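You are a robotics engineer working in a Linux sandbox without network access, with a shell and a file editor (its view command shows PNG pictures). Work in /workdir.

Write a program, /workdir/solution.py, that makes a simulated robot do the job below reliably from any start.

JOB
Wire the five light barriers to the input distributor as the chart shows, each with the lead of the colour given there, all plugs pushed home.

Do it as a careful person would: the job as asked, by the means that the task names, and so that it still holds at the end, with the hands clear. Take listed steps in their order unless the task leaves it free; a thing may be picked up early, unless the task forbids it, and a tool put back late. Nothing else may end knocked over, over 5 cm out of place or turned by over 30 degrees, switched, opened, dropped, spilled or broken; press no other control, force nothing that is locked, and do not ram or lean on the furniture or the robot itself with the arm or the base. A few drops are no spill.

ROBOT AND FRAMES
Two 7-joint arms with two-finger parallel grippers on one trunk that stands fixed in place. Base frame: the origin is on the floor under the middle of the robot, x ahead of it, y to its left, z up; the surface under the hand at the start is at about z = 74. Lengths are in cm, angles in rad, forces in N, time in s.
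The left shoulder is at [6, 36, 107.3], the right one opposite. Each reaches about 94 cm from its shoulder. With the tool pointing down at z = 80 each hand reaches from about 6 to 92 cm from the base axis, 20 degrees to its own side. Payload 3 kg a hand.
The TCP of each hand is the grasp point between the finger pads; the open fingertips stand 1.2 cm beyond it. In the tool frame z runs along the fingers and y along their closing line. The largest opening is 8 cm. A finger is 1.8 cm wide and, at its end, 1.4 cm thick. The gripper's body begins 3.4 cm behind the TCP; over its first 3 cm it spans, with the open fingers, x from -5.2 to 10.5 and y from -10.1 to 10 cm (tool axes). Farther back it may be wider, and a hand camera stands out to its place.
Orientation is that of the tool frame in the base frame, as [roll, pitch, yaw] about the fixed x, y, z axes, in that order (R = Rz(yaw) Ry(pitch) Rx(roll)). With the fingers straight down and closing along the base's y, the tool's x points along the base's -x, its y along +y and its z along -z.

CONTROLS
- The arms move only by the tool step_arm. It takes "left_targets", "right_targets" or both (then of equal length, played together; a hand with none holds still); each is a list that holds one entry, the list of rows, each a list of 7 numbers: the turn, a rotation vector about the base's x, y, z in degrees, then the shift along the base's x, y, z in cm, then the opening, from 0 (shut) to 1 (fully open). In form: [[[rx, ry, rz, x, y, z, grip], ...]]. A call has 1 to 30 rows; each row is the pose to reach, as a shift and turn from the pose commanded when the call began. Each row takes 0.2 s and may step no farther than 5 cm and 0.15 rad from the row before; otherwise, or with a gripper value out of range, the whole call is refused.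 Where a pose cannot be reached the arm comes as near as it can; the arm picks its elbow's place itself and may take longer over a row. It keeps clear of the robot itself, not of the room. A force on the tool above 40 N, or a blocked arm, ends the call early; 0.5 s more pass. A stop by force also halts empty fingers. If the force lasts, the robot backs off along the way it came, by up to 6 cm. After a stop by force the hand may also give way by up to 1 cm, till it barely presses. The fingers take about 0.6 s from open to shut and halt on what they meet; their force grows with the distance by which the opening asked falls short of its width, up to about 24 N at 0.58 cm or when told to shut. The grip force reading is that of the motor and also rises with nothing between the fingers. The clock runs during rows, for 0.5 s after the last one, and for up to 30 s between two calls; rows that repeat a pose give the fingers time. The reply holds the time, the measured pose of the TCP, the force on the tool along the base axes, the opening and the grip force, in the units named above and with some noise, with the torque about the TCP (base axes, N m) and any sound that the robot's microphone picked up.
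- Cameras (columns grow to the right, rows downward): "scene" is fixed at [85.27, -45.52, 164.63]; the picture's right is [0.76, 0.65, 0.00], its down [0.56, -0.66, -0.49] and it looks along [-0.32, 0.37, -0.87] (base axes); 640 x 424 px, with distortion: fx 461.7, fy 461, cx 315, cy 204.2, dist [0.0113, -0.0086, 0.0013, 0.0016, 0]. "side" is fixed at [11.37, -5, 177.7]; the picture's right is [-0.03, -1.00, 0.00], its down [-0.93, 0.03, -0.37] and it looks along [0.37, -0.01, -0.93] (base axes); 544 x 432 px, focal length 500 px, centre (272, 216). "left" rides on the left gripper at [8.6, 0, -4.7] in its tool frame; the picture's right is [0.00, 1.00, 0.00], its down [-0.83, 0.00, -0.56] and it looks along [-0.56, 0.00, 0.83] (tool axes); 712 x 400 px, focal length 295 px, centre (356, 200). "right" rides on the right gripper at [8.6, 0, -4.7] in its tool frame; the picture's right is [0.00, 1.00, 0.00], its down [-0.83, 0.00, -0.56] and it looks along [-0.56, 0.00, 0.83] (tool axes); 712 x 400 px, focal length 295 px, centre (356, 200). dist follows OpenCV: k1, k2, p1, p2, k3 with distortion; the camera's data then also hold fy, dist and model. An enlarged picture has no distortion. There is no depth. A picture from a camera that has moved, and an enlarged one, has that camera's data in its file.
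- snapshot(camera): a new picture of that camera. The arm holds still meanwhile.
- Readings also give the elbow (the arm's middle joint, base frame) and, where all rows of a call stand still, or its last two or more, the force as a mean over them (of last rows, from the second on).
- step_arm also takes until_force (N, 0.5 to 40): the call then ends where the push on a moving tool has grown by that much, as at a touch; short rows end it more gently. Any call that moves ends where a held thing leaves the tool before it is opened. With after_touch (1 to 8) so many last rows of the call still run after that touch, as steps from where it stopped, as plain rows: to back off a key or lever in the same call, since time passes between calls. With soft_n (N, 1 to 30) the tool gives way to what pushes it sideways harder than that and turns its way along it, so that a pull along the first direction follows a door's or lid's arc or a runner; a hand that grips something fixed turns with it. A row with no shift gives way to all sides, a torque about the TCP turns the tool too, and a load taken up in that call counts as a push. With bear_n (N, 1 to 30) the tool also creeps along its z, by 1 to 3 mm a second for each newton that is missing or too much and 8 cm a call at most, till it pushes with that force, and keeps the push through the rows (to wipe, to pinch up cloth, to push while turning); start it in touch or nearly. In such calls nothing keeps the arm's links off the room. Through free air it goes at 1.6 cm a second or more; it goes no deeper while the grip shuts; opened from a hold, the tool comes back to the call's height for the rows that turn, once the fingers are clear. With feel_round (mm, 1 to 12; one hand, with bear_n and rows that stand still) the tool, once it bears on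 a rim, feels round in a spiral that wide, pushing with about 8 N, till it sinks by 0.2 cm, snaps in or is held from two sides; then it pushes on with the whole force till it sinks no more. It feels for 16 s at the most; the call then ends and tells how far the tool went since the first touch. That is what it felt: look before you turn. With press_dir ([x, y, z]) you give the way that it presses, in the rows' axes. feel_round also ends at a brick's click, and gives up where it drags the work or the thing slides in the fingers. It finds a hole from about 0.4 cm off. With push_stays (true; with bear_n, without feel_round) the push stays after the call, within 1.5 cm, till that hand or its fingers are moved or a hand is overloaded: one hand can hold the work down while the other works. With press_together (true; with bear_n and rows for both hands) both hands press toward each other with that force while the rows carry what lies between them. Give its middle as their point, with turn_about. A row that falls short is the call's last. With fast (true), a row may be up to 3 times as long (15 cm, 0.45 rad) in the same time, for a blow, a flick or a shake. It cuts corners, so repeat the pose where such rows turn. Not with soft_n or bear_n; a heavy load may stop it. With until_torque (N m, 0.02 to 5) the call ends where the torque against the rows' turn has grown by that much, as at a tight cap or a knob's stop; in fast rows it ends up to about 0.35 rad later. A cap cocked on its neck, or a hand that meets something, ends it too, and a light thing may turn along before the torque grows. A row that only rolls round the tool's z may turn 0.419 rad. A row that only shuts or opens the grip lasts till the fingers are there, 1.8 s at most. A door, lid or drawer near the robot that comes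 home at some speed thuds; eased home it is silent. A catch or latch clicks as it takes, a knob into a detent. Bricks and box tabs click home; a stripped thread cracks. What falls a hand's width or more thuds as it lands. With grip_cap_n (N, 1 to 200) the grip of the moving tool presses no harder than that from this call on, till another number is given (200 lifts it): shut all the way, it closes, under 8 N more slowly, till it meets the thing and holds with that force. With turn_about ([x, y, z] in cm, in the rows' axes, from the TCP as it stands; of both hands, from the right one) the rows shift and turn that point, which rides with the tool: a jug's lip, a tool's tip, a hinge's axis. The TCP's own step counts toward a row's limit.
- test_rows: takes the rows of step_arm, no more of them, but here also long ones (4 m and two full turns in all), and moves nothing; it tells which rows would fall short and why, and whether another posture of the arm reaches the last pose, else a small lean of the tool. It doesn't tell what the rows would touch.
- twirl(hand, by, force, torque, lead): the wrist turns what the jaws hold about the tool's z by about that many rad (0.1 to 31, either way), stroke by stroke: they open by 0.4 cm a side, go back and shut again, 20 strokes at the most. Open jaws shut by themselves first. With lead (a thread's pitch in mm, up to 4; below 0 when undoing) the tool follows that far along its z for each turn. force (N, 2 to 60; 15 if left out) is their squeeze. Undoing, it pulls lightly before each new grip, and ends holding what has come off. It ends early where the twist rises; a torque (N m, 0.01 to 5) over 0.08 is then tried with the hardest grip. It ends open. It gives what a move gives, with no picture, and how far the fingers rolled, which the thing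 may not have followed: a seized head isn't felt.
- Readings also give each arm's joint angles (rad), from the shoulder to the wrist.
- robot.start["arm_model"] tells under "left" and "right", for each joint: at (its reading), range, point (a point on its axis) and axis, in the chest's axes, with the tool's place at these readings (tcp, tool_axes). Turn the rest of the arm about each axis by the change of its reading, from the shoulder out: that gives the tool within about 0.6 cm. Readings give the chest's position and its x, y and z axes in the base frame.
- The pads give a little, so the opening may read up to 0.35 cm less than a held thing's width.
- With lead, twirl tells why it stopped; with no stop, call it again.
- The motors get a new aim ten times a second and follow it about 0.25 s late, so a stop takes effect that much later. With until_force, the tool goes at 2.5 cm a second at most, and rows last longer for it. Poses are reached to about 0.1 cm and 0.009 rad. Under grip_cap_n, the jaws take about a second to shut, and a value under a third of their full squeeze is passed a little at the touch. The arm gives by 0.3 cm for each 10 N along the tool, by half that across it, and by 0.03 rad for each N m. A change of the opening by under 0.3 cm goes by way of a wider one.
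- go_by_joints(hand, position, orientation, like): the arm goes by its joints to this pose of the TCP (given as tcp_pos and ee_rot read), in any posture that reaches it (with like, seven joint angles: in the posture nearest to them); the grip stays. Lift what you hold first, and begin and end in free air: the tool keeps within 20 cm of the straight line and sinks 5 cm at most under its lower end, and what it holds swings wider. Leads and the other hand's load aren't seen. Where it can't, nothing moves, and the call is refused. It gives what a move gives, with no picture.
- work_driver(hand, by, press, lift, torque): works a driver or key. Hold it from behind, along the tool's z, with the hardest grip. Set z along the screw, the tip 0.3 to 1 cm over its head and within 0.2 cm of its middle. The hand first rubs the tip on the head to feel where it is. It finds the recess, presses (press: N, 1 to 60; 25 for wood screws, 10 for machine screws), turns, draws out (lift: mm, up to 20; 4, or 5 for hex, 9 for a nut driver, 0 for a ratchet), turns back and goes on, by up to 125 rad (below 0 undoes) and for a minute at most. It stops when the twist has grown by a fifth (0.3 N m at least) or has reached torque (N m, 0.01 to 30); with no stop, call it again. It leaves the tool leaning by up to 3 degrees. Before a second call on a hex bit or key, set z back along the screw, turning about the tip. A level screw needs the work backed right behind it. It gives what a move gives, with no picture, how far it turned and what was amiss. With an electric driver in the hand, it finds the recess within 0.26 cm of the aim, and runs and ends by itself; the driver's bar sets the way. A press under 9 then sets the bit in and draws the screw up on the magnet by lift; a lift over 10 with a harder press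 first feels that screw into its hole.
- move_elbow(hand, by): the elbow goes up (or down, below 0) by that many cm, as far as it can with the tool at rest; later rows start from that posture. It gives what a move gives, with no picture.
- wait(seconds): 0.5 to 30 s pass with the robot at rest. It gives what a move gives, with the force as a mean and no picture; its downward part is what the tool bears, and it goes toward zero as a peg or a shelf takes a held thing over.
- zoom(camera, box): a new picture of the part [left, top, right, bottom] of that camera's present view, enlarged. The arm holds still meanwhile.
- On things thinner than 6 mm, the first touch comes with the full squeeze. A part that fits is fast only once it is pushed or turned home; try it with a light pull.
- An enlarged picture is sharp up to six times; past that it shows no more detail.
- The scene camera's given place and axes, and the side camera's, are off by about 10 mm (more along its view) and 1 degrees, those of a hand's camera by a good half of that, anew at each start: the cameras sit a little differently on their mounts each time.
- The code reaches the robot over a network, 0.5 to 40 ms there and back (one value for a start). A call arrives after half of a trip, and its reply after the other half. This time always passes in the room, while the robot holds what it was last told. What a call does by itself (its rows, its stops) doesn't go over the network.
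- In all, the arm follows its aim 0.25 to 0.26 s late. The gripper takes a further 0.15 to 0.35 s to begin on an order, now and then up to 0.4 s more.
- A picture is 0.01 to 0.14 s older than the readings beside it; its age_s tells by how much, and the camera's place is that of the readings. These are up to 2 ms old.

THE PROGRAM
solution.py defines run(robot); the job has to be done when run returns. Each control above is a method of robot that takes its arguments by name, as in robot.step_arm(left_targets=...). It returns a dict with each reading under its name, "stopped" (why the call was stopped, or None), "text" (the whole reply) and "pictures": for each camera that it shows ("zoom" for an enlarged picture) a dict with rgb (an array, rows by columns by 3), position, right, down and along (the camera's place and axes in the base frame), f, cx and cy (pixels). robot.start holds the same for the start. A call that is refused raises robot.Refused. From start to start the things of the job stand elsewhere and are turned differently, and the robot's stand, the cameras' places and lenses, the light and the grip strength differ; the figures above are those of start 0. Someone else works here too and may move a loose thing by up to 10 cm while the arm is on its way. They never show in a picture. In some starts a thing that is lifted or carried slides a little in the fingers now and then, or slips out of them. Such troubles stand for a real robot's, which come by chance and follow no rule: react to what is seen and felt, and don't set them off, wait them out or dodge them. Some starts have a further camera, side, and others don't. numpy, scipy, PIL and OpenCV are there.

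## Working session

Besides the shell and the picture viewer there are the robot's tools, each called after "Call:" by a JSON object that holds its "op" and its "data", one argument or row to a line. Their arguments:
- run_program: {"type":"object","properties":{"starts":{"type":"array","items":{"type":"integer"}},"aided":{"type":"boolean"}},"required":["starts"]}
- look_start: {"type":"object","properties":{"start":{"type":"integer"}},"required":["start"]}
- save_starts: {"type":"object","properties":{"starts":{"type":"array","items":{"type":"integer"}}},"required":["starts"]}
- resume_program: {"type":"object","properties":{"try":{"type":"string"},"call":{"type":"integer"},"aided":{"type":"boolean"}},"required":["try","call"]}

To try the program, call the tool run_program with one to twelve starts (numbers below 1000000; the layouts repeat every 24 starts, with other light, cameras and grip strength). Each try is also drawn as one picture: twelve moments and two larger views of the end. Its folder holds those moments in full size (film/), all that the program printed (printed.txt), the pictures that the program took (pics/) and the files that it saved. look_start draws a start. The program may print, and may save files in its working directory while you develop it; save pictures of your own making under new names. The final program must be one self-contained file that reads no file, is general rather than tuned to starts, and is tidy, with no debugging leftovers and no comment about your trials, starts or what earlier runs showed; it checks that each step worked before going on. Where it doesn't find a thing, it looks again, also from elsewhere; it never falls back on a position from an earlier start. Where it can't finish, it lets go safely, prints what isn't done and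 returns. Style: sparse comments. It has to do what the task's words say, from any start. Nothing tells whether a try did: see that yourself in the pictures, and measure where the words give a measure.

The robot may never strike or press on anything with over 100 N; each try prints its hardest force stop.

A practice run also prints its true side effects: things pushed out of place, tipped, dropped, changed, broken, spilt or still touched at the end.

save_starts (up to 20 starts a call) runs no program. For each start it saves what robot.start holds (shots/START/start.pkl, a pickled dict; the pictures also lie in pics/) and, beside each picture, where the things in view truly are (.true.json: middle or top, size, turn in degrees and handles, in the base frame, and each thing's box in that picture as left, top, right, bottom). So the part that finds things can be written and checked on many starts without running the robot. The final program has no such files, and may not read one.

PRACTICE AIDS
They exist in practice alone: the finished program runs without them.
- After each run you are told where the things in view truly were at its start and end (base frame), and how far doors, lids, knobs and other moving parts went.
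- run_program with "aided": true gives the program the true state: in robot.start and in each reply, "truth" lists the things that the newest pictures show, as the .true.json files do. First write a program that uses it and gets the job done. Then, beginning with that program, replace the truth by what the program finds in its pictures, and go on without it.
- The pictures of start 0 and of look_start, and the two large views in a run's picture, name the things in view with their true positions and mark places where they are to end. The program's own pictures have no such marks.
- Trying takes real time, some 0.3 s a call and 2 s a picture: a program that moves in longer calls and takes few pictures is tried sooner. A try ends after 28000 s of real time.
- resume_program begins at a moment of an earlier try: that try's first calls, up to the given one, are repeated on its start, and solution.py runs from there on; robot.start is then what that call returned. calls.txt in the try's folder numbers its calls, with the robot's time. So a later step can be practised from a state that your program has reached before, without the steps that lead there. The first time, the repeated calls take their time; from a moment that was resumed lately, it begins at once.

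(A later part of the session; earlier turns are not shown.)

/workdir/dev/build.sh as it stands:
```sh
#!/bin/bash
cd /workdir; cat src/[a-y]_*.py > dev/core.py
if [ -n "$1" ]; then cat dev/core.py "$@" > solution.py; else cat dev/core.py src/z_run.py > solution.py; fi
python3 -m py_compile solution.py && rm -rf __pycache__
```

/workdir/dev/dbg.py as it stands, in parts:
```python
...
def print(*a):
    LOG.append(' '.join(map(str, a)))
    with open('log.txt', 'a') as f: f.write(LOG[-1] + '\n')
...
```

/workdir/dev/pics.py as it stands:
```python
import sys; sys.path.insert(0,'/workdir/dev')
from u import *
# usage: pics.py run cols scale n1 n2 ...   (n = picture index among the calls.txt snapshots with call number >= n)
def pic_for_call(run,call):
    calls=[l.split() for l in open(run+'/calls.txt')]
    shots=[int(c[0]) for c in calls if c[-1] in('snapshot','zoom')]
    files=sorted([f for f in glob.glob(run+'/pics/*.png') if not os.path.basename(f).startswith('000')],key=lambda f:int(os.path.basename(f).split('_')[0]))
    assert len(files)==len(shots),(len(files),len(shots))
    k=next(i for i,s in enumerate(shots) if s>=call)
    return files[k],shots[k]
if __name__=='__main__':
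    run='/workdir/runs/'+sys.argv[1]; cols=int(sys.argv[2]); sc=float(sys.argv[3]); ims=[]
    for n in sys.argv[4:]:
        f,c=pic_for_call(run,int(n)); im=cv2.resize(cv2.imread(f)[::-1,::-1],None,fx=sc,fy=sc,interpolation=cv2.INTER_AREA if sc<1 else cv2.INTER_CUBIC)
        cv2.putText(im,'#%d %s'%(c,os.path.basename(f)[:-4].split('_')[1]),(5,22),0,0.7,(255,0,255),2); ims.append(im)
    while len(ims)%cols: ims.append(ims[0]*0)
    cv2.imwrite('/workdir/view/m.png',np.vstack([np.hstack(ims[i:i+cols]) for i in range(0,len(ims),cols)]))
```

View /workdir/runs/034_start124/film.png

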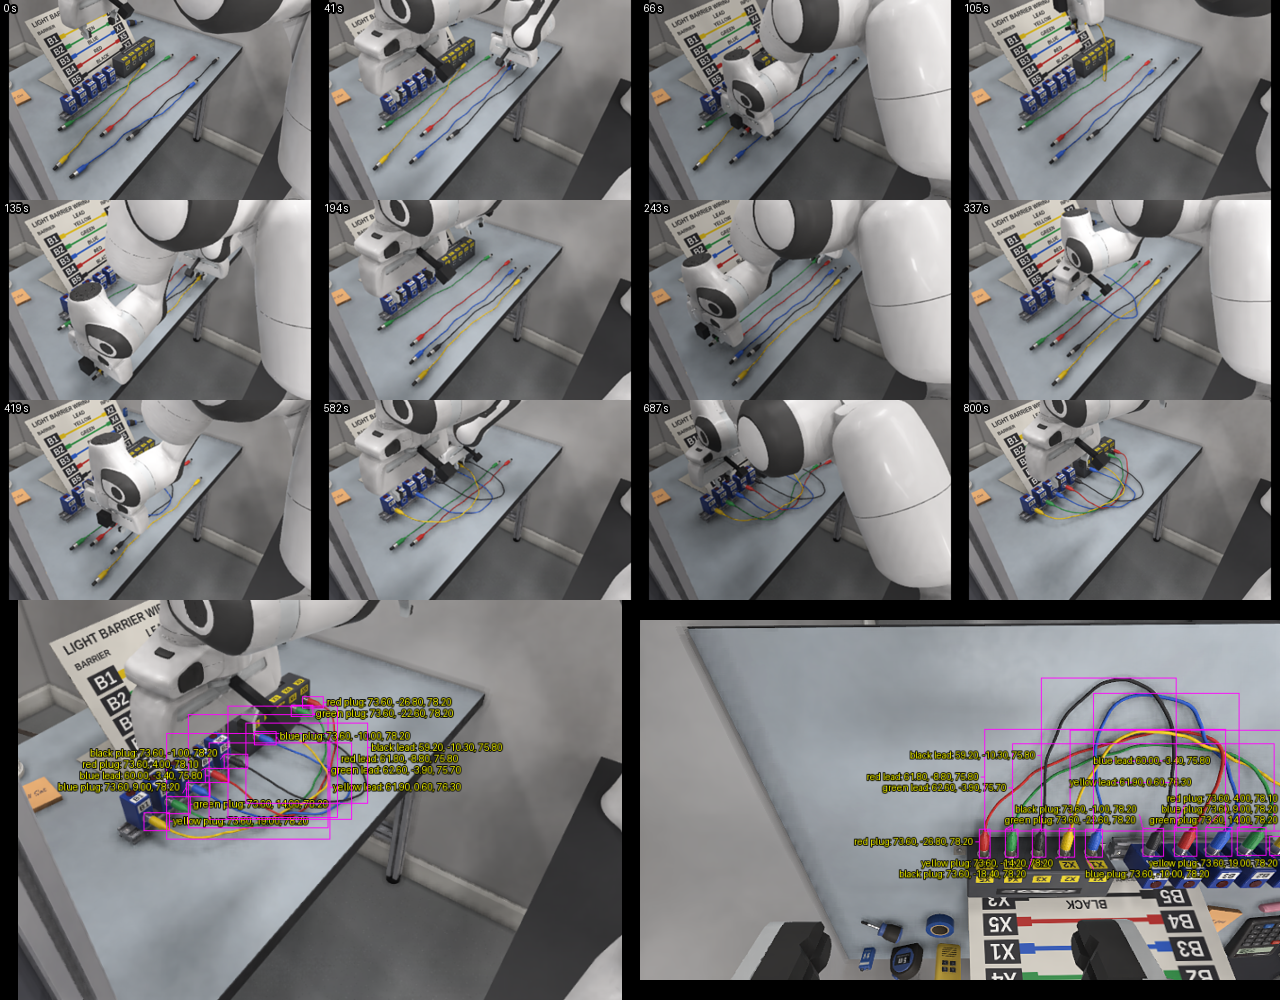

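View /workdir/view/f1.png

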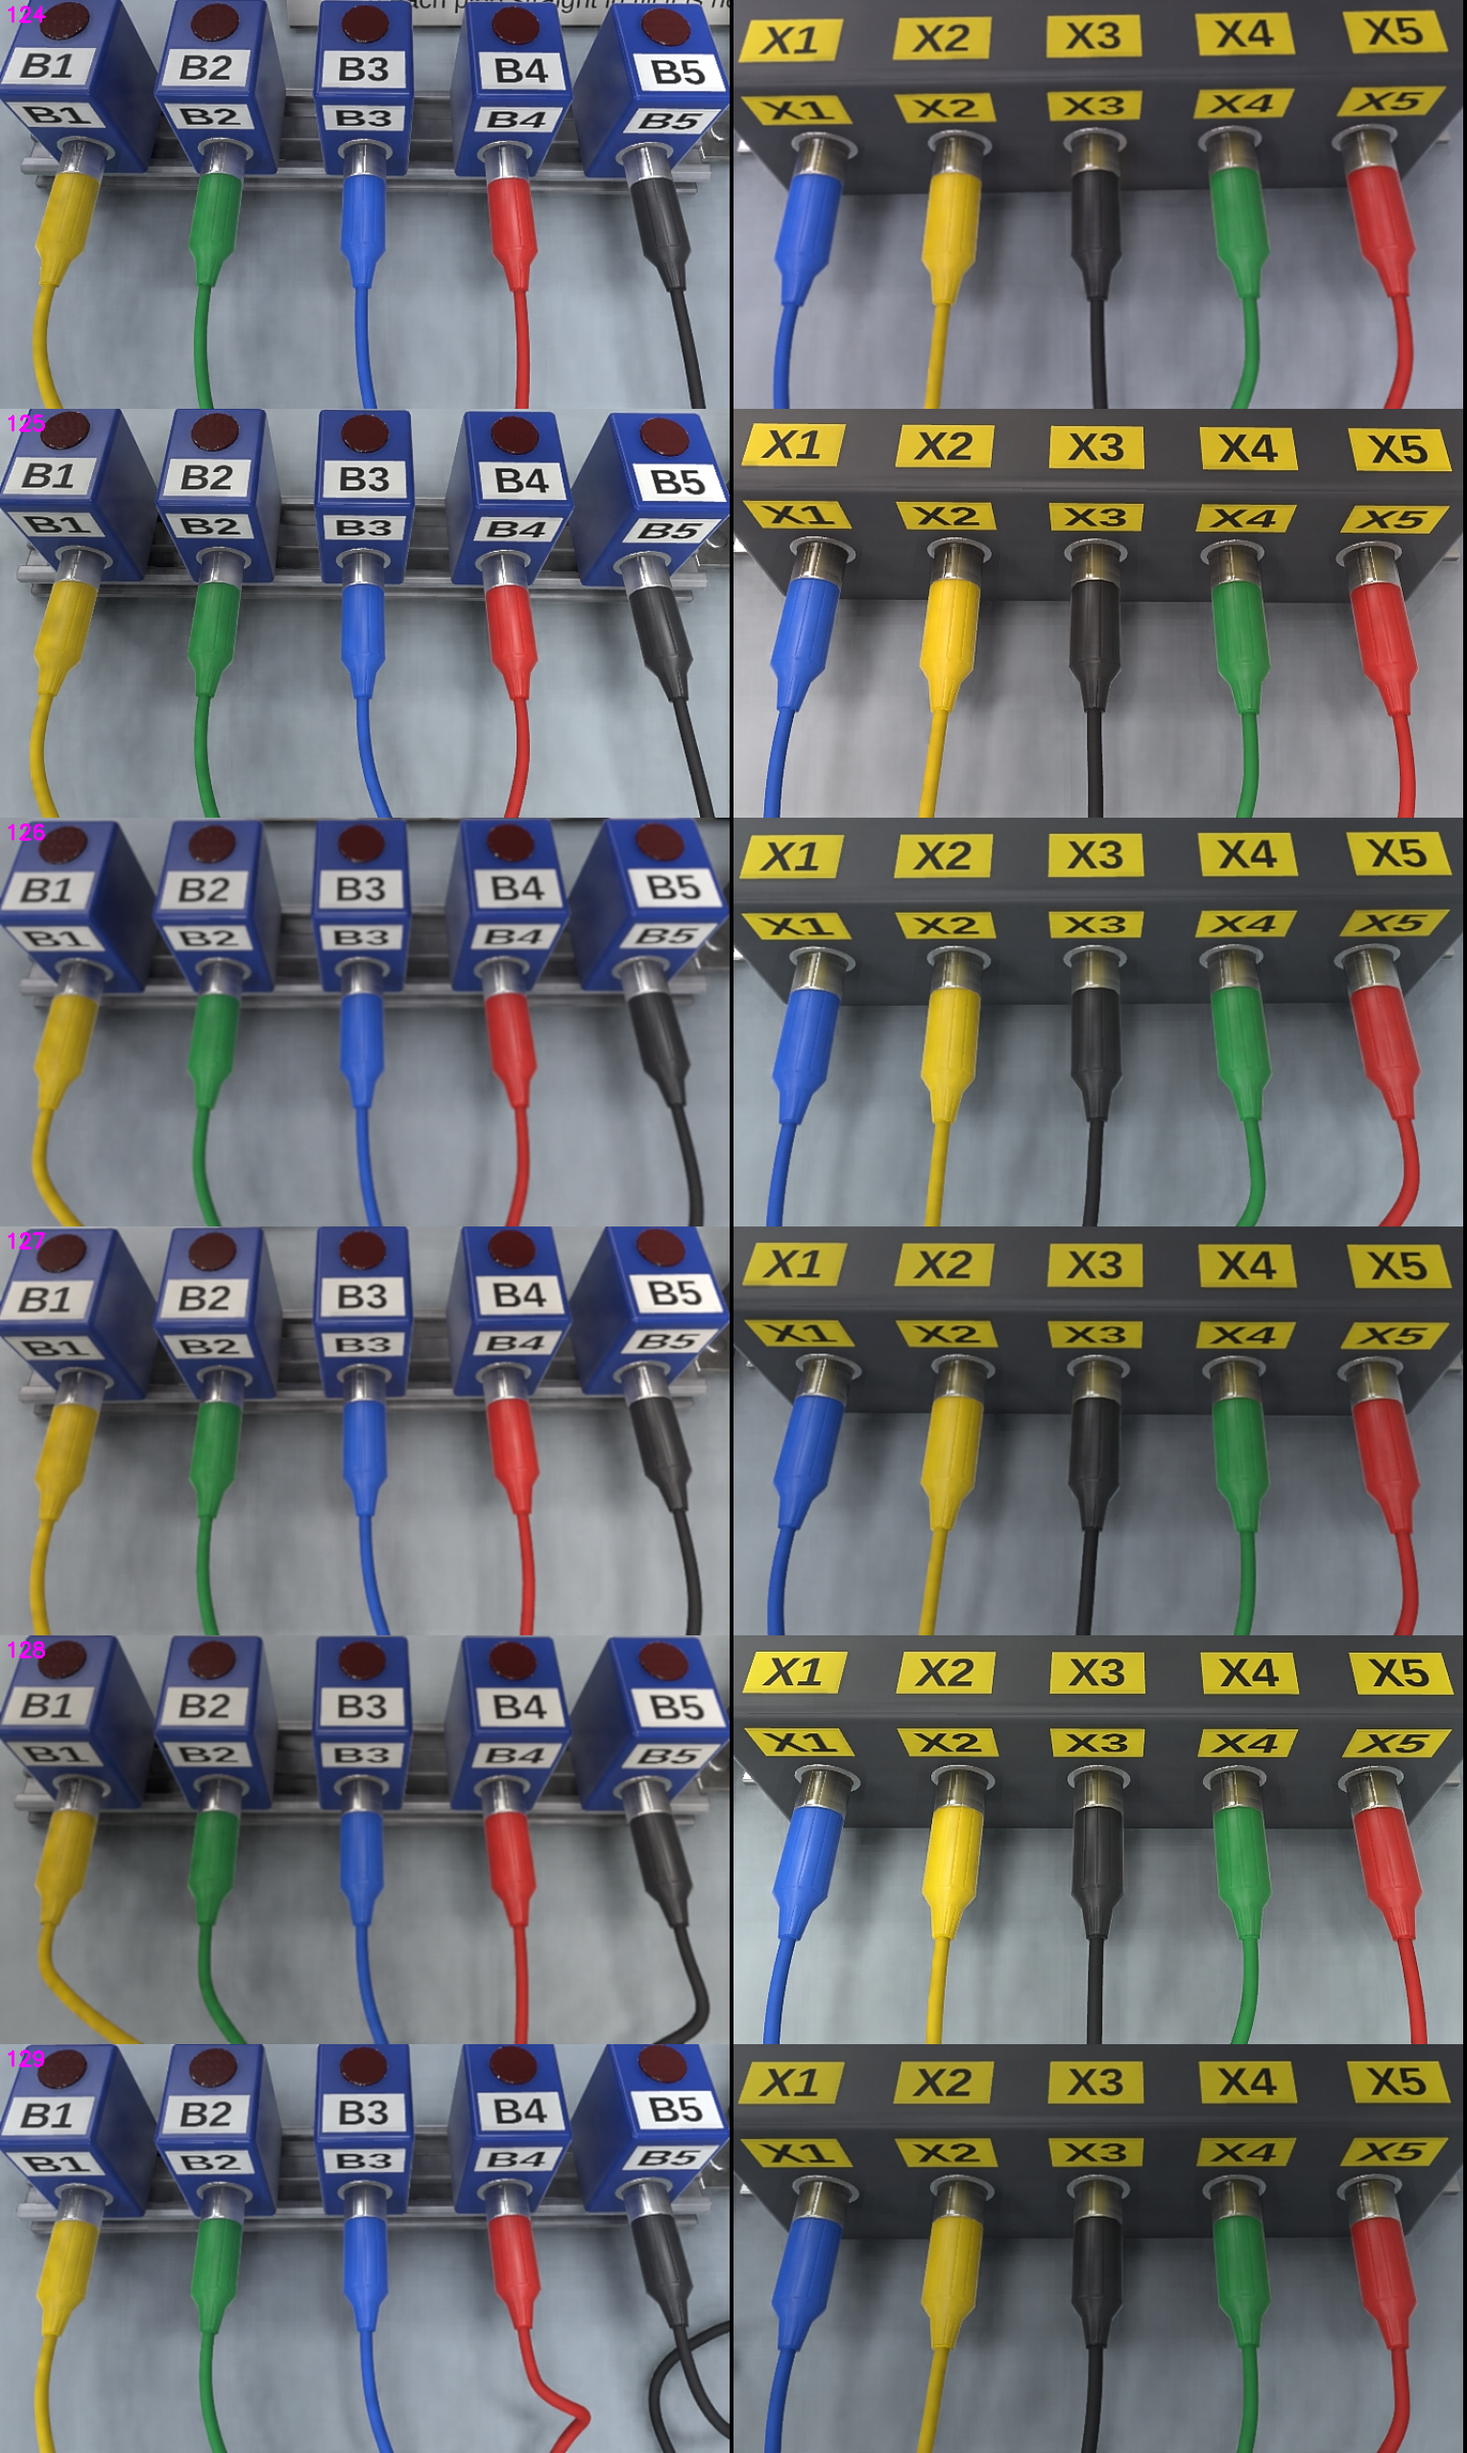

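View /workdir/view/f2.png

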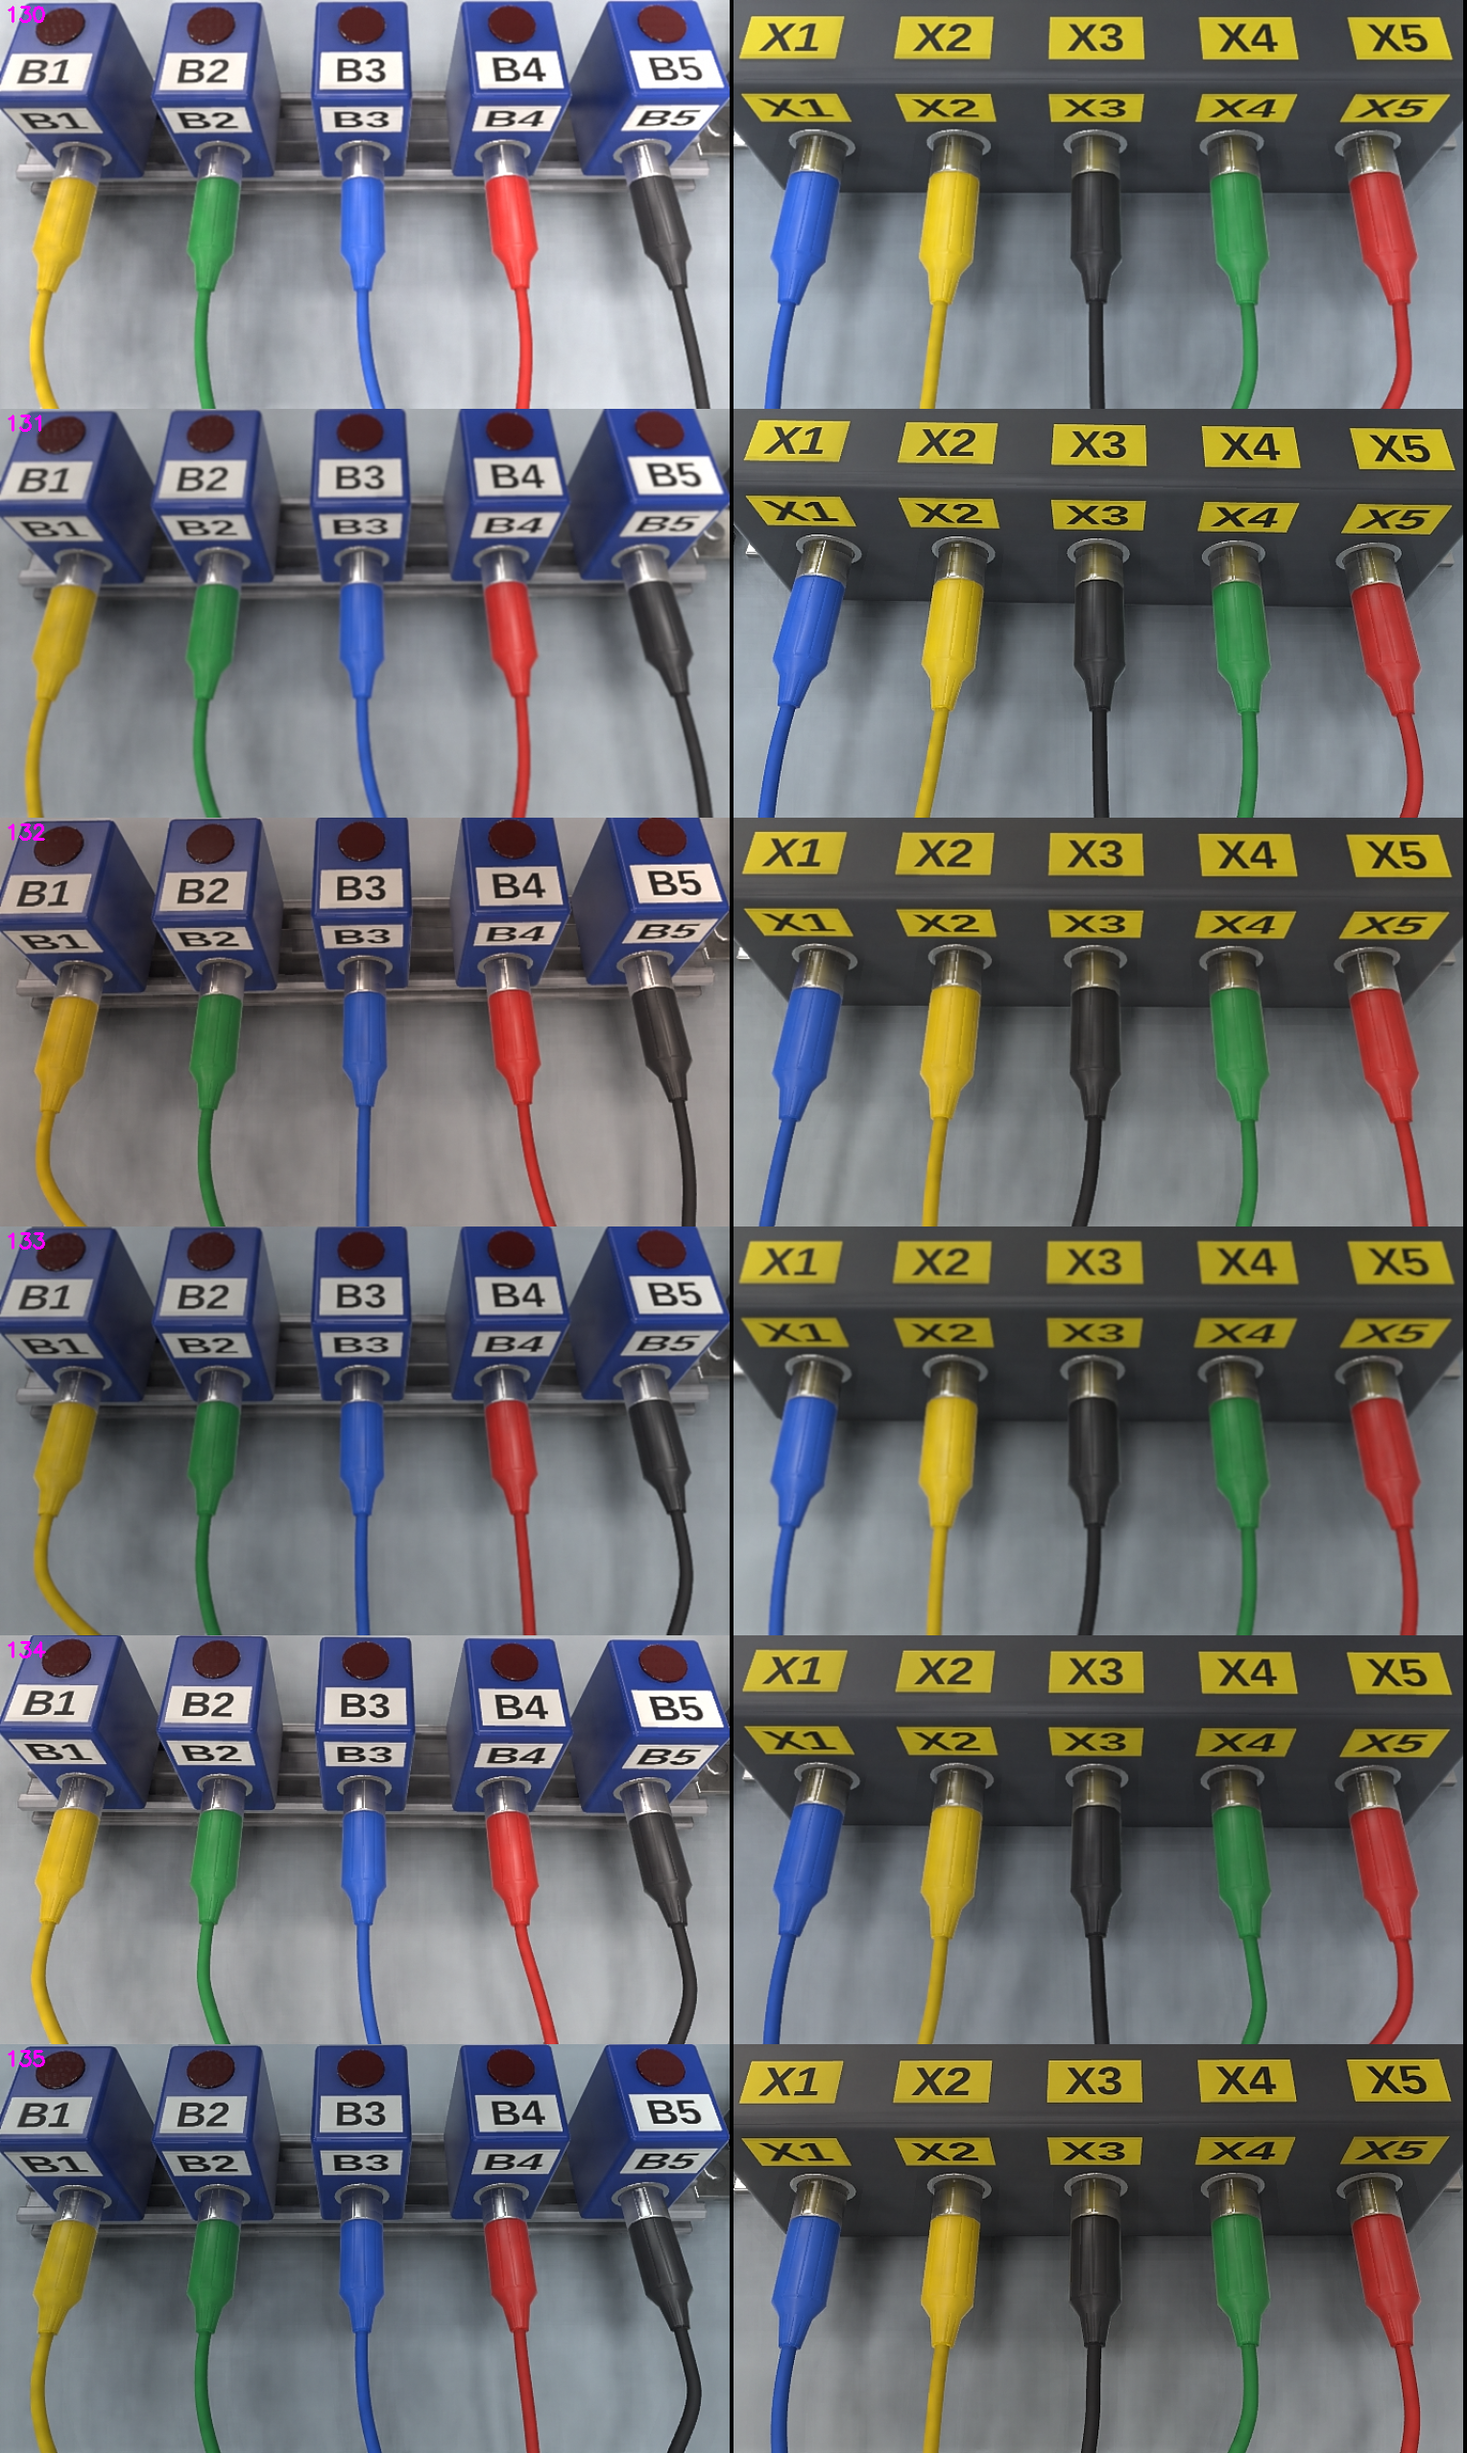

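```bash
cd /workdir; sed -n 1440,1779p solution.py
```

```text
        inward, leftward, _ = self.bench.local(point)
        for back, pitch in itertools.product((0, 3, 6, 10, 15), (18, 12)):
            camera = self.bench.world([np.clip(inward, -27, -4) - back, np.clip(leftward, -38, 35), 20])
            angles = np.array([self.bench.yaw, pitch - 1.5 * back, 0])
            pose = Pose(camera - tool_axes(angles) @ CAMERA_PLACE, *angles)
            if arm_strain(hand, pose.place, angles)[0] < np.inf:
                break
        self.bring(hand, pose, within=3.0)
        return self.arms.look(hand)

    def choose_step(self):
        """Plans from a survey, then again with close looks at unseen plugs and at what the best step would grasp."""
        views, studied = self.survey(), []
        while True:
            self.layout.guess_missing()
            handled = {colour for colour, _, _ in self.attempts}
            step = min(possible_steps(self.layout, self.sockets, handled), default=None,
                       key=lambda step: step.cost + 3 * self.attempts[step.key])
            looks = [(step.grasp.hand, step.grasp.plug.middle)] if step else []
            looks += [(self.bench.hand_for(plug.middle), plug.middle) for plug in self.layout.unseen]
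            looks = [look for look in looks if all(flat_distance(look[1], place) > 4 for place in studied)]
            if not looks or len(studied) > 5:
                return step
            studied.append(looks[0][1])
            views.append(self.look_down_on(*looks[0]))
            self.layout = Layout(self.bench, views, self.seated, self.spoilt)

    def holds(self, grasp):
        least, most = (0.08, 0.75) if grasp.on_cable else (1.05, 1.75)
        return self.arms.grip[grasp.hand] == 0 and least < self.arms.opening(grasp.hand) < most

    def carry(self, grasp, *goals, step=3.0, **options):
        """Moves what the hand holds; once leads are plugged in, a snag ends the move."""
        self.arms.reach(grasp.hand, *goals, step=step, **({'until_force': 5} if self.seated else {}), **options)
        if not self.holds(grasp):
            raise Mishap('the lead slipped out of the fingers')

    def bring(self, hand, *goals, within=0.3):
        """Takes one hand to its work and the other, unless it holds something, out of the way."""
        other = other_hand(hand)
        parking = {other: [self.bench_pose(other, -24, 33, 32)]} if self.arms.grip[other] else {}
        self.arms.move_both({hand: goals, **parking}, rest=1)
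        self.arms.reach(hand, goals[-1], within=within)

    def lower(self, hand, pose):
        """Comes down gently on the pose; returns by how much something kept the hand above it."""
        arms = self.arms
        arms.reach(hand, pose.shifted(np.clip(arms.pose(hand).place[2] - pose.place[2], 1, 2) * UP), within=0.08)
        slowing = [pose.shifted(height * UP) for height in (0.65, 0.45, 0.3, 0.2, 0.1, 0.04, 0)]
        touched = arms.move(hand, *slowing, step=0.3, until_force=4)
        if not touched and arms.pose(hand).place[2] > pose.place[2] + 0.07:
            touched = arms.move(hand, pose, step=0.05, until_force=4)
        if touched:
            arms.move(hand, arms.pose(hand).shifted(0.06 * UP))
        return arms.pose(hand).place[2] - pose.place[2]

    def straddle(self, grasp):
        """Lowers the open fingers to the grasp, raking aside cables that they land on."""
        arms, hand, pose = self.arms, grasp.hand, grasp.taking_pose()
        wide = np.array([grasp.opening + 3])
        room = clearances(self.bench, self.bench.heights, pose.place[None], pose.angles[None], wide)[1] > 0
        for last in (False, False, False, True):
            short = self.lower(hand, pose)
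            if grasp.depth + short < (1.17 if grasp.on_cable else 1.12):
                grasp.depth += short
                return
            if last or grasp.on_cable or not room:
                raise Mishap('the fingers landed on something')
            arms.open_slowly(hand, wide[0], bear_n=3)
            arms.move(hand, pose.shifted(max(short + 0.6, 1.35) * UP))
            arms.set_opening(hand, grasp.opening)

    def pick(self, grasp):
        arms, hand, plug = self.arms, grasp.hand, grasp.plug
        hover = grasp.taking_pose().raised_to(TRAVEL_HEIGHT)
        arms.grip[hand] = grasp.opening / MAX_OPENING
        self.bring(hand, hover.raised_to(TRAVEL_HEIGHT + 3), hover)
        if grasp.tangled:
            # The fingers go in shut and part the cables as they open.
            arms.set_opening(hand, 0.1)
            self.lower(hand, grasp.taking_pose().shifted(1.35 * UP))
            arms.set_opening(hand, grasp.opening)
        elif plug.quality:
            seen = Matcher(Evidence(arms.look(hand), self.bench), plug).fit(plug, step=0.3)
            if seen.quality < 0.45 * plug.quality or math.dist(seen.middle, plug.middle) > 1.0:
                raise Mishap(f'the {plug.colour} plug is no longer where it was')
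        self.straddle(grasp)
        arms.set_opening(hand, 0)
        if not self.holds(grasp):
            raise Mishap('the fingers did not close on the lead')
        if arms.opening(hand) > 1.47 and not grasp.tangled:
            raise Mishap('the fingers caught more than the plug')
        self.held.append(grasp)

    def let_go(self, hand, opening=2.6):
        arms = self.arms
        if arms.grip[hand] == 0:
            arms.set_opening(hand, opening)
        pose = arms.pose(hand)
        if pose.place[2] < TABLE + TRAVEL_HEIGHT + 3:
            arms.move(hand, pose.raised_to(TRAVEL_HEIGHT + 4), step=2.5)

    def lift(self, grasp):
        here = self.arms.pose(grasp.hand)
        if here.place[2] < TABLE + TRAVEL_HEIGHT - 1:
            self.carry(grasp, here.raised_to(TRAVEL_HEIGHT), step=2.0)

    def lay_down(self, grasp, pose):
        """Comes down nose first, which draws the cable straight."""
        self.lift(grasp)
        self.carry(grasp, grasp.short_of(pose, 4).raised_to(TRAVEL_HEIGHT))
        self.carry(grasp, pose.shifted(2 * UP), step=1.5)
        self.lower(grasp.hand, pose)

    def slide(self, grasp, pose):
        """Moves a plug out from among cables, close over the table so that none is lifted with it."""
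        here = self.arms.pose(grasp.hand)
        height = here.place[2] - TABLE + 0.6
        self.carry(grasp, here.raised_to(height), pose.raised_to(height), step=1.0)
        self.arms.move(grasp.hand, pose, step=0.1, until_force=4)

    def drag(self, grasp, tow):
        yaw, pitch, roll = self.arms.pose(grasp.hand).angles
        bearings = yaw_of(np.array([tow.start, tow.end]) - SHOULDERS[grasp.hand])
        start, end = (Pose(place, np.clip(yaw, bearing - 95, bearing + 95), pitch, roll)
                      for place, bearing in zip((tow.start, tow.end), bearings))
        self.lift(grasp)
        self.carry(grasp, start.raised_to(max(TRAVEL_HEIGHT, start.place[2] - TABLE)), start)
        self.carry(grasp, end, step=1.5)

    def pull(self, grasp, tow):
        """Drags a plug by its cable, and lets that go slack so that it doesn't catch on a finger."""
        self.drag(grasp, tow)
        here = self.arms.pose(grasp.hand)
        self.arms.move(grasp.hand, here.shifted(3 * tow.plug.direction).raised_to(5), step=1.0, until_force=4)

    def spread(self, first, tow):
        """Drags the lead's other plug into the open, takes that with the other hand and puts the lead down straight."""
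        arms, hand = self.arms, other_hand(first.hand)
        self.drag(first, tow)
        taut, expected = arms.pose(first.hand), tow.plug
        for higher in (0, 3):
            self.carry(first, taut.shifted(higher * UP), taut.shifted((higher - 4) * UP), step=1.5)
            seen = Layout(self.bench, [self.look_down_on(hand, expected.middle)], self.seated)
            towed = min((plug for plug in seen.loose if plug.colour == first.plug.colour), default=None,
                        key=lambda plug: flat_distance(plug.middle, expected.middle))
            second, expected = towed and plug_grasp(seen, hand, towed), towed or expected
            if second and not second.tangled:
                break
        first.refuge = plan_laying(self.layout, first, expected, first.hand)[0]
        if not second:
            raise Mishap(f'the other {first.plug.colour} plug did not come free')
        self.pick(second)
        if second.tangled:
            self.slide(second, second.short_of(arms.pose(hand), 4))
        self.lift(second)
        poses = dict(zip(self.held, plan_spreading(self.layout, self.held)))
        arms.move_both({grasp.hand: [grasp.short_of(pose, 3).raised_to(14)] for grasp, pose in poses.items()}, step=2.5)
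        if arms.reply['stopped'] or not all(map(self.holds, poses)):
            raise Mishap('the lead was not carried across')
        arms.move_both({grasp.hand: [pose.shifted(2 * UP)] for grasp, pose in poses.items()}, step=1.5)
        for grasp, pose in poses.items():
            self.lower(grasp.hand, pose)

    def push_to_stop(self, hand, socket):
        """Pushes the held plug as far as it goes, which is a little beyond its snap."""
        self.arms.stay(hand, 8, bear_n=18, press_dir=socket.direction.tolist())

    def push_home(self, grasp, socket, force):
        """Feels the held plug into its socket from just before it; returns how far it sank after the first touch."""
        arms, hand, home = self.arms, grasp.hand, grasp.seating_pose(socket)
        arms.sounds.discard('snap')
        arms.move(hand, home.shifted(-0.3 * socket.direction), step=0.2, until_force=2)
        touch = arms.pose(hand).place
        arms.stay(hand, 4, bear_n=force, feel_round=6, press_dir=socket.direction.tolist())
        if 'snap' in arms.sounds or (home.place - arms.pose(hand).place) @ socket.direction < 0.6:
            self.push_to_stop(hand, socket)
        return (arms.pose(hand).place - touch) @ socket.direction

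    def seat(self, grasp, socket):
        def before(distance):
            return grasp.short_of(grasp.seating_pose(socket), NOSE_LENGTH + distance)

        arms, hand, pitch, depth = self.arms, grasp.hand, grasp.pitch, grasp.depth
        self.lift(grasp)
        self.carry(grasp, before(11).raised_to(TRAVEL_HEIGHT))
        self.carry(grasp, before(2.6).raised_to(TRAVEL_HEIGHT - 2), before(2.6), step=2.0)
        for force in (15, 17, 18):
            self.carry(grasp, before(1.1), within=0.06, step=0.7)
            sank = self.push_home(grasp, socket, force)
            if 'snap' in arms.sounds and self.holds(grasp):
                self.seated.append(socket)
                return
            here = arms.pose(hand)
            arms.move(hand, grasp.short_of(here, 2), step=0.5, until_force=14)
            if sank > 0.3:
                # A tilted plug jams. If its tip was where it should be, its rear must be held too high.
                tip_rise = grasp.seating_pose(socket).place[2] - here.place[2]
                rear_rise = 0.45 * (abs(tip_rise) < 0.25)
                grasp.depth -= rear_rise
                grasp.pitch = min(grasp.pitch + math.degrees((tip_rise - rear_rise) / grasp.along), pitch + 12, 8)
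        self.carry(grasp, before(4))
        grasp.pitch, grasp.depth = pitch, depth
        grasp.refuge = plan_laying(self.layout, grasp, self.layout.other_end(grasp.plug), hand)[0]
        raise Mishap(f'the {socket.colour} plug did not snap into {socket.name}')

    def press_in(self, hand, socket, gap):
        """Takes hold of a plug that stands in its socket and pushes it as far as it goes."""
        arms = self.arms
        grasp = seated_grasp(hand, socket.moved(-gap))
        pose = grasp.taking_pose()
        arms.grip[hand] = grasp.opening / MAX_OPENING
        self.bring(hand, pose.shifted(-4 * socket.direction).raised_to(TRAVEL_HEIGHT + 2), pose.shifted(3 * UP))
        if self.lower(hand, pose) < 0.4:
            arms.set_opening(hand, 0)
            if self.holds(grasp):
                self.push_to_stop(hand, socket)
        self.let_go(hand)

    def unplug(self, grasp, refuge):
        grasp.refuge = refuge
        self.seated.remove(grasp.plug)
        self.attempts[grasp.plug.colour, grasp.hand, 'seat'] += 3
        self.arms.reach(grasp.hand, grasp.short_of(self.arms.pose(grasp.hand), 3), step=0.4)

    def perform(self, step):
        """Tells whether the step went as planned."""
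        grasp, self.held = step.grasp, []
        try:
            self.pick(grasp)
            if grasp.plug in self.seated:
                self.unplug(grasp, step.pose)
            if step.socket:
                self.seat(grasp, step.socket)
            elif step.pose:
                (self.slide if grasp.tangled else self.lay_down)(grasp, step.pose)
            elif grasp.on_cable:
                self.pull(grasp, step.tow)
            else:
                self.spread(grasp, step.tow)
            return True
        except Mishap as mishap:
            print(f'Trying again: {mishap}.')
            self.spoilt.append(grasp.taking_pose())
            for held in reversed(self.held):
                self.put_back(held)
            return False
        finally:
            self.attempts[step.key] += 1
            for hand in HANDS:
                self.let_go(hand)
            if self.seated and step.socket not in self.seated:
                for hand in HANDS:
                    self.come_clear(hand)

    def come_clear(self, hand):
        """Rises by feel; if a cable hangs on a finger, goes down again and tips it off."""
        arms, low = self.arms, self.arms.pose(hand)
        for swing, roll in itertools.product((0, 50, -50), (25, -25)):
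            if not arms.move(hand, low.raised_to(32), until_force=3):
                return
            arms.move(hand, low, Pose(low.place, low.angles[0] + swing, 0, roll), low, until_force=8)

    def put_back(self, grasp):
        """Lays what the hand still holds in its refuge, or where it came from, or failing that straight down."""
        arms, hand = self.arms, grasp.hand
        if all(held.hand == hand for held in self.held):
            self.let_go(other_hand(hand))
        try:
            if self.holds(grasp) and arms.pose(hand).place[2] > TABLE + 3:
                self.bring(hand, arms.pose(hand))
                self.lay_down(grasp, grasp.refuge or grasp.taking_pose().shifted(0.1 * UP))
        except Mishap:
            if self.holds(grasp):
                arms.move(hand, arms.pose(hand).raised_to(2.0), step=0.3, until_force=4)
        self.let_go(hand)

    def gaps(self):
        """For each hand and socket that shows its plug, how far that stands out from home."""
        self.arms.grip, gaps = dict.fromkeys(HANDS, 1.0), {}
        for back, aside in ((2, 0), (4, 3), (1, -2)):
            views = self.look_from({hand: Pose(row.centre + self.bench.axes @ [-back, aside, 17], row.yaw)
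                                    for hand, row in self.bench.rows.items()})
            for hand, view in views.items():
                evidence, row = Evidence(view, self.bench), [sockets[hand] for sockets in self.sockets.values()]
                close = self.arms.look_closely(hand, view, [socket.outline(1.0) for socket in row])
                for socket in row:
                    if (gap := gap_at(evidence, close, socket)) is not None:
                        gaps.setdefault((hand, socket), gap)
            if {socket for _, socket in gaps} >= set(self.seated):
                break
        return gaps

    def inspect(self):
        """Finds which plugs are in their sockets, presses in those that may not be home and tells if all ten are."""
        for allowed in HOME_GAPS:
            gaps = self.gaps()
            self.proud = [(hand, socket, gap) for (hand, socket), gap in gaps.items()
                          if gap > allowed or socket not in self.seated]
            self.seated = [socket for _, socket in gaps]
            self.arms.sounds.clear()
            if allowed == HOME_GAPS[-1] or not self.proud:
                break
            for hand, socket, gap in self.proud:
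                self.press_in(hand, socket, gap)
        return len(self.seated) == 10 and not self.proud

    def wire(self):
        idle = 0
        for _ in range(MOST_STEPS):
            try:
                step = len(self.seated) < 10 and self.choose_step()
                smooth = step and self.perform(step) and 'pop' not in self.arms.sounds
                idle = 0 if step else idle + 1
                if not smooth and self.inspect() or idle > 3:
                    return
            except Mishap as mishap:
                print(f'Trying again: {mishap}.')
                for hand in HANDS:
                    self.let_go(hand)

    def finish(self):
        for hand in HANDS:
            self.let_go(hand)
        if self.bench:
            self.arms.move_both({hand: [self.bench_pose(hand, -22, 26, 30)] for hand in HANDS})
        home = set(self.seated) - {socket for _, socket, _ in self.proud}
        undone = [f'{socket.colour} lead to {socket.name}' for sockets in self.sockets.values()
                  for socket in sockets.values() if socket not in home]
        print('All ten plugs are home.' if len(home) == 10 else f'Not done: {", ".join(undone) or "all wiring"}.')


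def run(robot):
    job = Job(robot)
    try:
        job.prepare()
        job.wire()
    except (Mishap, robot.Refused) as reason:
        print(f'Stopped: {reason}.')
    job.finish()
```

```bash
cd /workdir; for r in 034_start124 034_start126 034_start134 033_start117; do echo "== $r"; python3 - $r <<'E'
import sys
c=[l.split() for l in open('runs/'+sys.argv[1]+'/calls.txt')]
z=[int(x[0]) for x in c if x[-1]=='zoom']
print('zooms',z)
firsts=[k for k in z if k-1 not in z and 25<k<len(c)-6]
for k in firsts:
    print(' | '.join(f"{x[0]} {x[1]} {x[-1][:4]}" for x in c if k-32<=int(x[0])<=k))
E
done; cat dev/resume.py | head -60
```

```text
== 034_start124
zooms [22, 23, 27, 313, 314, 470, 471, 485, 486]
1 2.0 step | 2 2.0 snap | 3 2.0 snap | 4 3.9 step | 5 3.9 snap | 6 4.0 snap | 7 6.0 step | 8 6.0 snap | 9 6.1 snap | 10 8.2 step | 11 8.2 snap | 12 8.2 snap | 13 10.3 step | 14 10.3 snap | 15 10.3 snap | 16 12.4 step | 17 12.4 snap | 18 12.4 snap | 19 14.3 step | 20 14.3 snap | 21 14.4 snap | 22 14.6 zoom | 23 14.6 zoom | 24 17.2 step | 25 17.2 snap | 26 17.2 snap | 27 17.2 zoom
281 428.9 step | 282 438.3 step | 283 443.4 step | 284 444.5 step | 285 445.2 step | 286 447.3 step | 287 451.4 step | 288 453.5 step | 289 455.0 step | 290 456.4 step | 291 459.1 step | 292 459.1 snap | 293 459.1 snap | 294 462.1 step | 295 462.9 step | 296 462.9 snap | 297 467.7 step | 298 468.4 step | 299 468.4 snap | 300 469.4 step | 301 470.2 step | 302 470.9 step | 303 473.6 step | 304 474.6 step | 305 475.6 step | 306 477.4 step | 307 478.9 step | 308 479.6 step | 309 487.4 step | 310 490.9 step | 311 490.9 snap | 312 490.9 snap | 313 491.0 zoom
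438 728.9 step | 439 731.2 step | 440 732.5 step | 441 734.9 step | 442 734.9 snap | 443 734.9 snap | 444 737.9 step | 445 738.6 step | 446 738.6 snap | 447 743.8 step | 448 744.5 step | 449 744.6 snap | 450 745.6 step | 451 746.3 step | 452 747.0 step | 453 749.7 step | 454 750.9 step | 455 754.8 step | 456 758.6 step | 457 763.8 step | 458 765.0 step | 459 765.7 step | 460 766.4 step | 461 767.1 step | 462 768.8 step | 463 772.2 step | 464 774.3 step | 465 775.8 step | 466 777.1 step | 467 779.7 step | 468 779.7 snap | 469 779.7 snap | 470 779.8 zoom
== 034_start126
zooms [22, 23, 27, 338, 339, 473, 474]
1 2.2 step | 2 2.2 snap | 3 2.2 snap | 4 3.9 step | 5 3.9 snap | 6 4.0 snap | 7 6.0 step | 8 6.0 snap | 9 6.0 snap | 10 8.2 step | 11 8.2 snap | 12 8.2 snap | 13 10.3 step | 14 10.3 snap | 15 10.3 snap | 16 12.4 step | 17 12.4 snap | 18 12.5 snap | 19 14.4 step | 20 14.4 snap | 21 14.4 snap | 22 14.7 zoom | 23 14.7 zoom | 24 17.3 step | 25 17.3 snap | 26 17.3 snap | 27 17.3 zoom
306 486.7 step | 307 487.4 step | 308 488.1 step | 309 490.6 step | 310 494.7 step | 311 496.8 step | 312 498.7 step | 313 500.0 step | 314 502.3 step | 315 502.3 snap | 316 502.3 snap | 317 505.3 step | 318 506.1 step | 319 506.1 snap | 320 510.3 step | 321 511.0 step | 322 511.0 snap | 323 512.0 step | 324 512.8 step | 325 513.6 step | 326 516.4 step | 327 517.5 step | 328 518.6 step | 329 522.5 step | 330 528.4 step | 331 529.4 step | 332 530.3 step | 333 531.0 step | 334 538.7 step | 335 541.9 step | 336 541.9 snap | 337 541.9 snap | 338 542.0 zoom
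== 034_start134
zooms [23, 24, 28, 148, 149, 382, 383, 387, 388, 392, 393, 407, 408, 543, 544]
1 1.9 step | 2 2.0 snap | 3 2.0 snap | 4 3.6 go_b | 5 5.3 step | 6 5.4 snap | 7 5.4 snap | 8 7.4 step | 9 7.5 snap | 10 7.5 snap | 11 9.5 step | 12 9.5 snap | 13 9.6 snap | 14 11.7 step | 15 11.7 snap | 16 11.7 snap | 17 13.8 step | 18 13.8 snap | 19 13.8 snap | 20 15.8 step | 21 15.8 snap | 22 15.8 snap | 23 16.0 zoom | 24 16.1 zoom | 25 18.6 step | 26 18.6 snap | 27 18.7 snap | 28 18.7 zoom
116 156.8 step | 117 156.8 snap | 118 160.9 step | 119 161.6 step | 120 161.6 snap | 121 162.6 step | 122 163.3 step | 123 166.0 step | 124 167.8 step | 125 169.3 step | 126 171.9 step | 127 173.3 go_b | 128 178.0 step | 129 179.3 step | 130 182.5 step | 131 183.2 step | 132 183.2 snap | 133 185.8 step | 134 186.7 step | 135 187.4 step | 136 187.4 snap | 137 191.2 step | 138 191.9 step | 139 194.6 step | 140 196.3 step | 141 197.1 step | 142 199.8 step | 143 201.2 step | 144 202.7 step | 145 206.4 step | 146 206.5 snap | 147 206.5 snap | 148 206.6 zoom
350 596.4 step | 351 598.9 step | 352 598.9 snap | 353 598.9 snap | 354 603.0 step | 355 603.7 step | 356 603.7 snap | 357 607.7 step | 358 608.4 step | 359 609.5 step | 360 611.2 step | 361 611.9 step | 362 612.6 step | 363 615.3 step | 364 616.6 step | 365 617.3 step | 366 619.6 step | 367 620.8 step | 368 624.9 step | 369 626.0 step | 370 627.5 step | 371 628.2 step | 372 629.4 step | 373 631.1 step | 374 632.1 step | 375 634.8 step | 376 636.1 step | 377 640.2 step | 378 647.9 step | 379 650.9 step | 380 650.9 snap | 381 650.9 snap | 382 651.0 zoom
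355 603.7 step | 356 603.7 snap | 357 607.7 step | 358 608.4 step | 359 609.5 step | 360 611.2 step | 361 611.9 step | 362 612.6 step | 363 615.3 step | 364 616.6 step | 365 617.3 step | 366 619.6 step | 367 620.8 step | 368 624.9 step | 369 626.0 step | 370 627.5 step | 371 628.2 step | 372 629.4 step | 373 631.1 step | 374 632.1 step | 375 634.8 step | 376 636.1 step | 377 640.2 step | 378 647.9 step | 379 650.9 step | 380 650.9 snap | 381 650.9 snap | 382 651.0 zoom | 383 651.1 zoom | 384 652.2 step | 385 652.2 snap | 386 652.3 snap | 387 652.4 zoom
360 611.2 step | 361 611.9 step | 362 612.6 step | 363 615.3 step | 364 616.6 step | 365 617.3 step | 366 619.6 step | 367 620.8 step | 368 624.9 step | 369 626.0 step | 370 627.5 step | 371 628.2 step | 372 629.4 step | 373 631.1 step | 374 632.1 step | 375 634.8 step | 376 636.1 step | 377 640.2 step | 378 647.9 step | 379 650.9 step | 380 650.9 snap | 381 650.9 snap | 382 651.0 zoom | 383 651.1 zoom | 384 652.2 step | 385 652.2 snap | 386 652.3 snap | 387 652.4 zoom | 388 652.5 zoom | 389 653.8 step | 390 653.8 snap | 391 653.8 snap | 392 653.9 zoom
375 634.8 step | 376 636.1 step | 377 640.2 step | 378 647.9 step | 379 650.9 step | 380 650.9 snap | 381 650.9 snap | 382 651.0 zoom | 383 651.1 zoom | 384 652.2 step | 385 652.2 snap | 386 652.3 snap | 387 652.4 zoom | 388 652.5 zoom | 389 653.8 step | 390 653.8 snap | 391 653.8 snap | 392 653.9 zoom | 393 654.0 zoom | 394 656.4 step | 395 657.1 step | 396 657.8 step | 397 658.5 step | 398 661.2 step | 399 662.5 step | 400 663.7 step | 401 665.8 step | 402 667.6 step | 403 668.9 step | 404 671.4 step | 405 671.4 snap | 406 671.5 snap | 407 671.5 zoom
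== 033_start117
zooms [22, 23, 27, 230, 231, 493, 494]
1 1.6 step | 2 1.6 snap | 3 1.6 snap | 4 3.4 step | 5 3.4 snap | 6 3.4 snap | 7 5.5 step | 8 5.5 snap | 9 5.5 snap | 10 7.7 step | 11 7.7 snap | 12 7.7 snap | 13 9.8 step | 14 9.8 snap | 15 9.8 snap | 16 12.0 step | 17 12.0 snap | 18 12.1 snap | 19 14.0 step | 20 14.0 snap | 21 14.1 snap | 22 14.3 zoom | 23 14.3 zoom | 24 16.9 step | 25 16.9 snap | 26 17.0 snap | 27 17.0 zoom
198 292.4 step | 199 294.6 step | 200 296.1 step | 201 297.4 step | 202 299.9 step | 203 300.0 snap | 204 300.0 snap | 205 303.2 step | 206 304.0 step | 207 304.0 snap | 208 309.2 step | 209 309.9 step | 210 309.9 snap | 211 311.0 step | 212 311.7 step | 213 312.4 step | 214 315.1 step | 215 316.4 step | 216 320.5 step | 217 321.4 step | 218 322.1 step | 219 324.3 step | 220 327.4 step | 221 330.1 step | 222 331.6 step | 223 333.1 step | 224 334.6 go_b | 225 342.4 step | 226 343.1 step | 227 346.6 step | 228 346.6 snap | 229 346.6 snap | 230 346.7 zoom
# usage: resume.py run call  (or none) -> sets RESUME in dbg.py and builds
import sys,re,pickle,os
s=open('/workdir/dev/dbg.py').read(); v='None'
if len(sys.argv)>2:
    st=pickle.load(open('/workdir/runs/%s/state%03d.pkl'%(sys.argv[1],int(sys.argv[2])),'rb'))
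    v=repr(dict(rows={h:([float(x) for x in r[0]],float(r[1]),float(r[2])) for h,r in st['rows'].items()},mounts={h:m.tolist() for h,m in st['mounts'].items()},seated=st['seated'],calls=st['calls']))
s=re.sub(r'^RESUME = .*$',lambda m:'RESUME = '+v,s,flags=re.M); open('/workdir/dev/dbg.py','w').write(s)
os.system('cd /workdir; dev/build.sh dev/dbg.py')
```

```bash
cd /workdir; python3 dev/pics.py 034_start124 2 1.0 296 299 311 312 470 471 485 486; cp view/m.png view/a.png; python3 dev/pics.py 034_start126 2 1.0 319 322 336 337; cp view/m.png view/b.png; python3 dev/pics.py 034_start134 2 1.0 353 356 380 381 382 383 407 408; cp view/m.png view/c.png; sed -n 465,488p runs/034_start124/calls.txt | tr '\n' '|'
```

```text
465 775.8 s step_arm|466 777.1 s step_arm|467 779.7 s step_arm|468 779.7 s snapshot|469 779.7 s snapshot|470 779.8 s zoom|471 779.9 s zoom|472 782.4 s step_arm|473 783.1 s step_arm|474 783.8 s step_arm|475 784.6 s step_arm|476 785.3 s step_arm|477 788.0 s step_arm|478 789.1 s step_arm|479 791.2 s step_arm|480 793.2 s step_arm|481 794.5 s step_arm|482 797.0 s step_arm|483 797.0 s snapshot|484 797.1 s snapshot|485 797.1 s zoom|486 797.2 s zoom|487 800.0 s step_arm|
```

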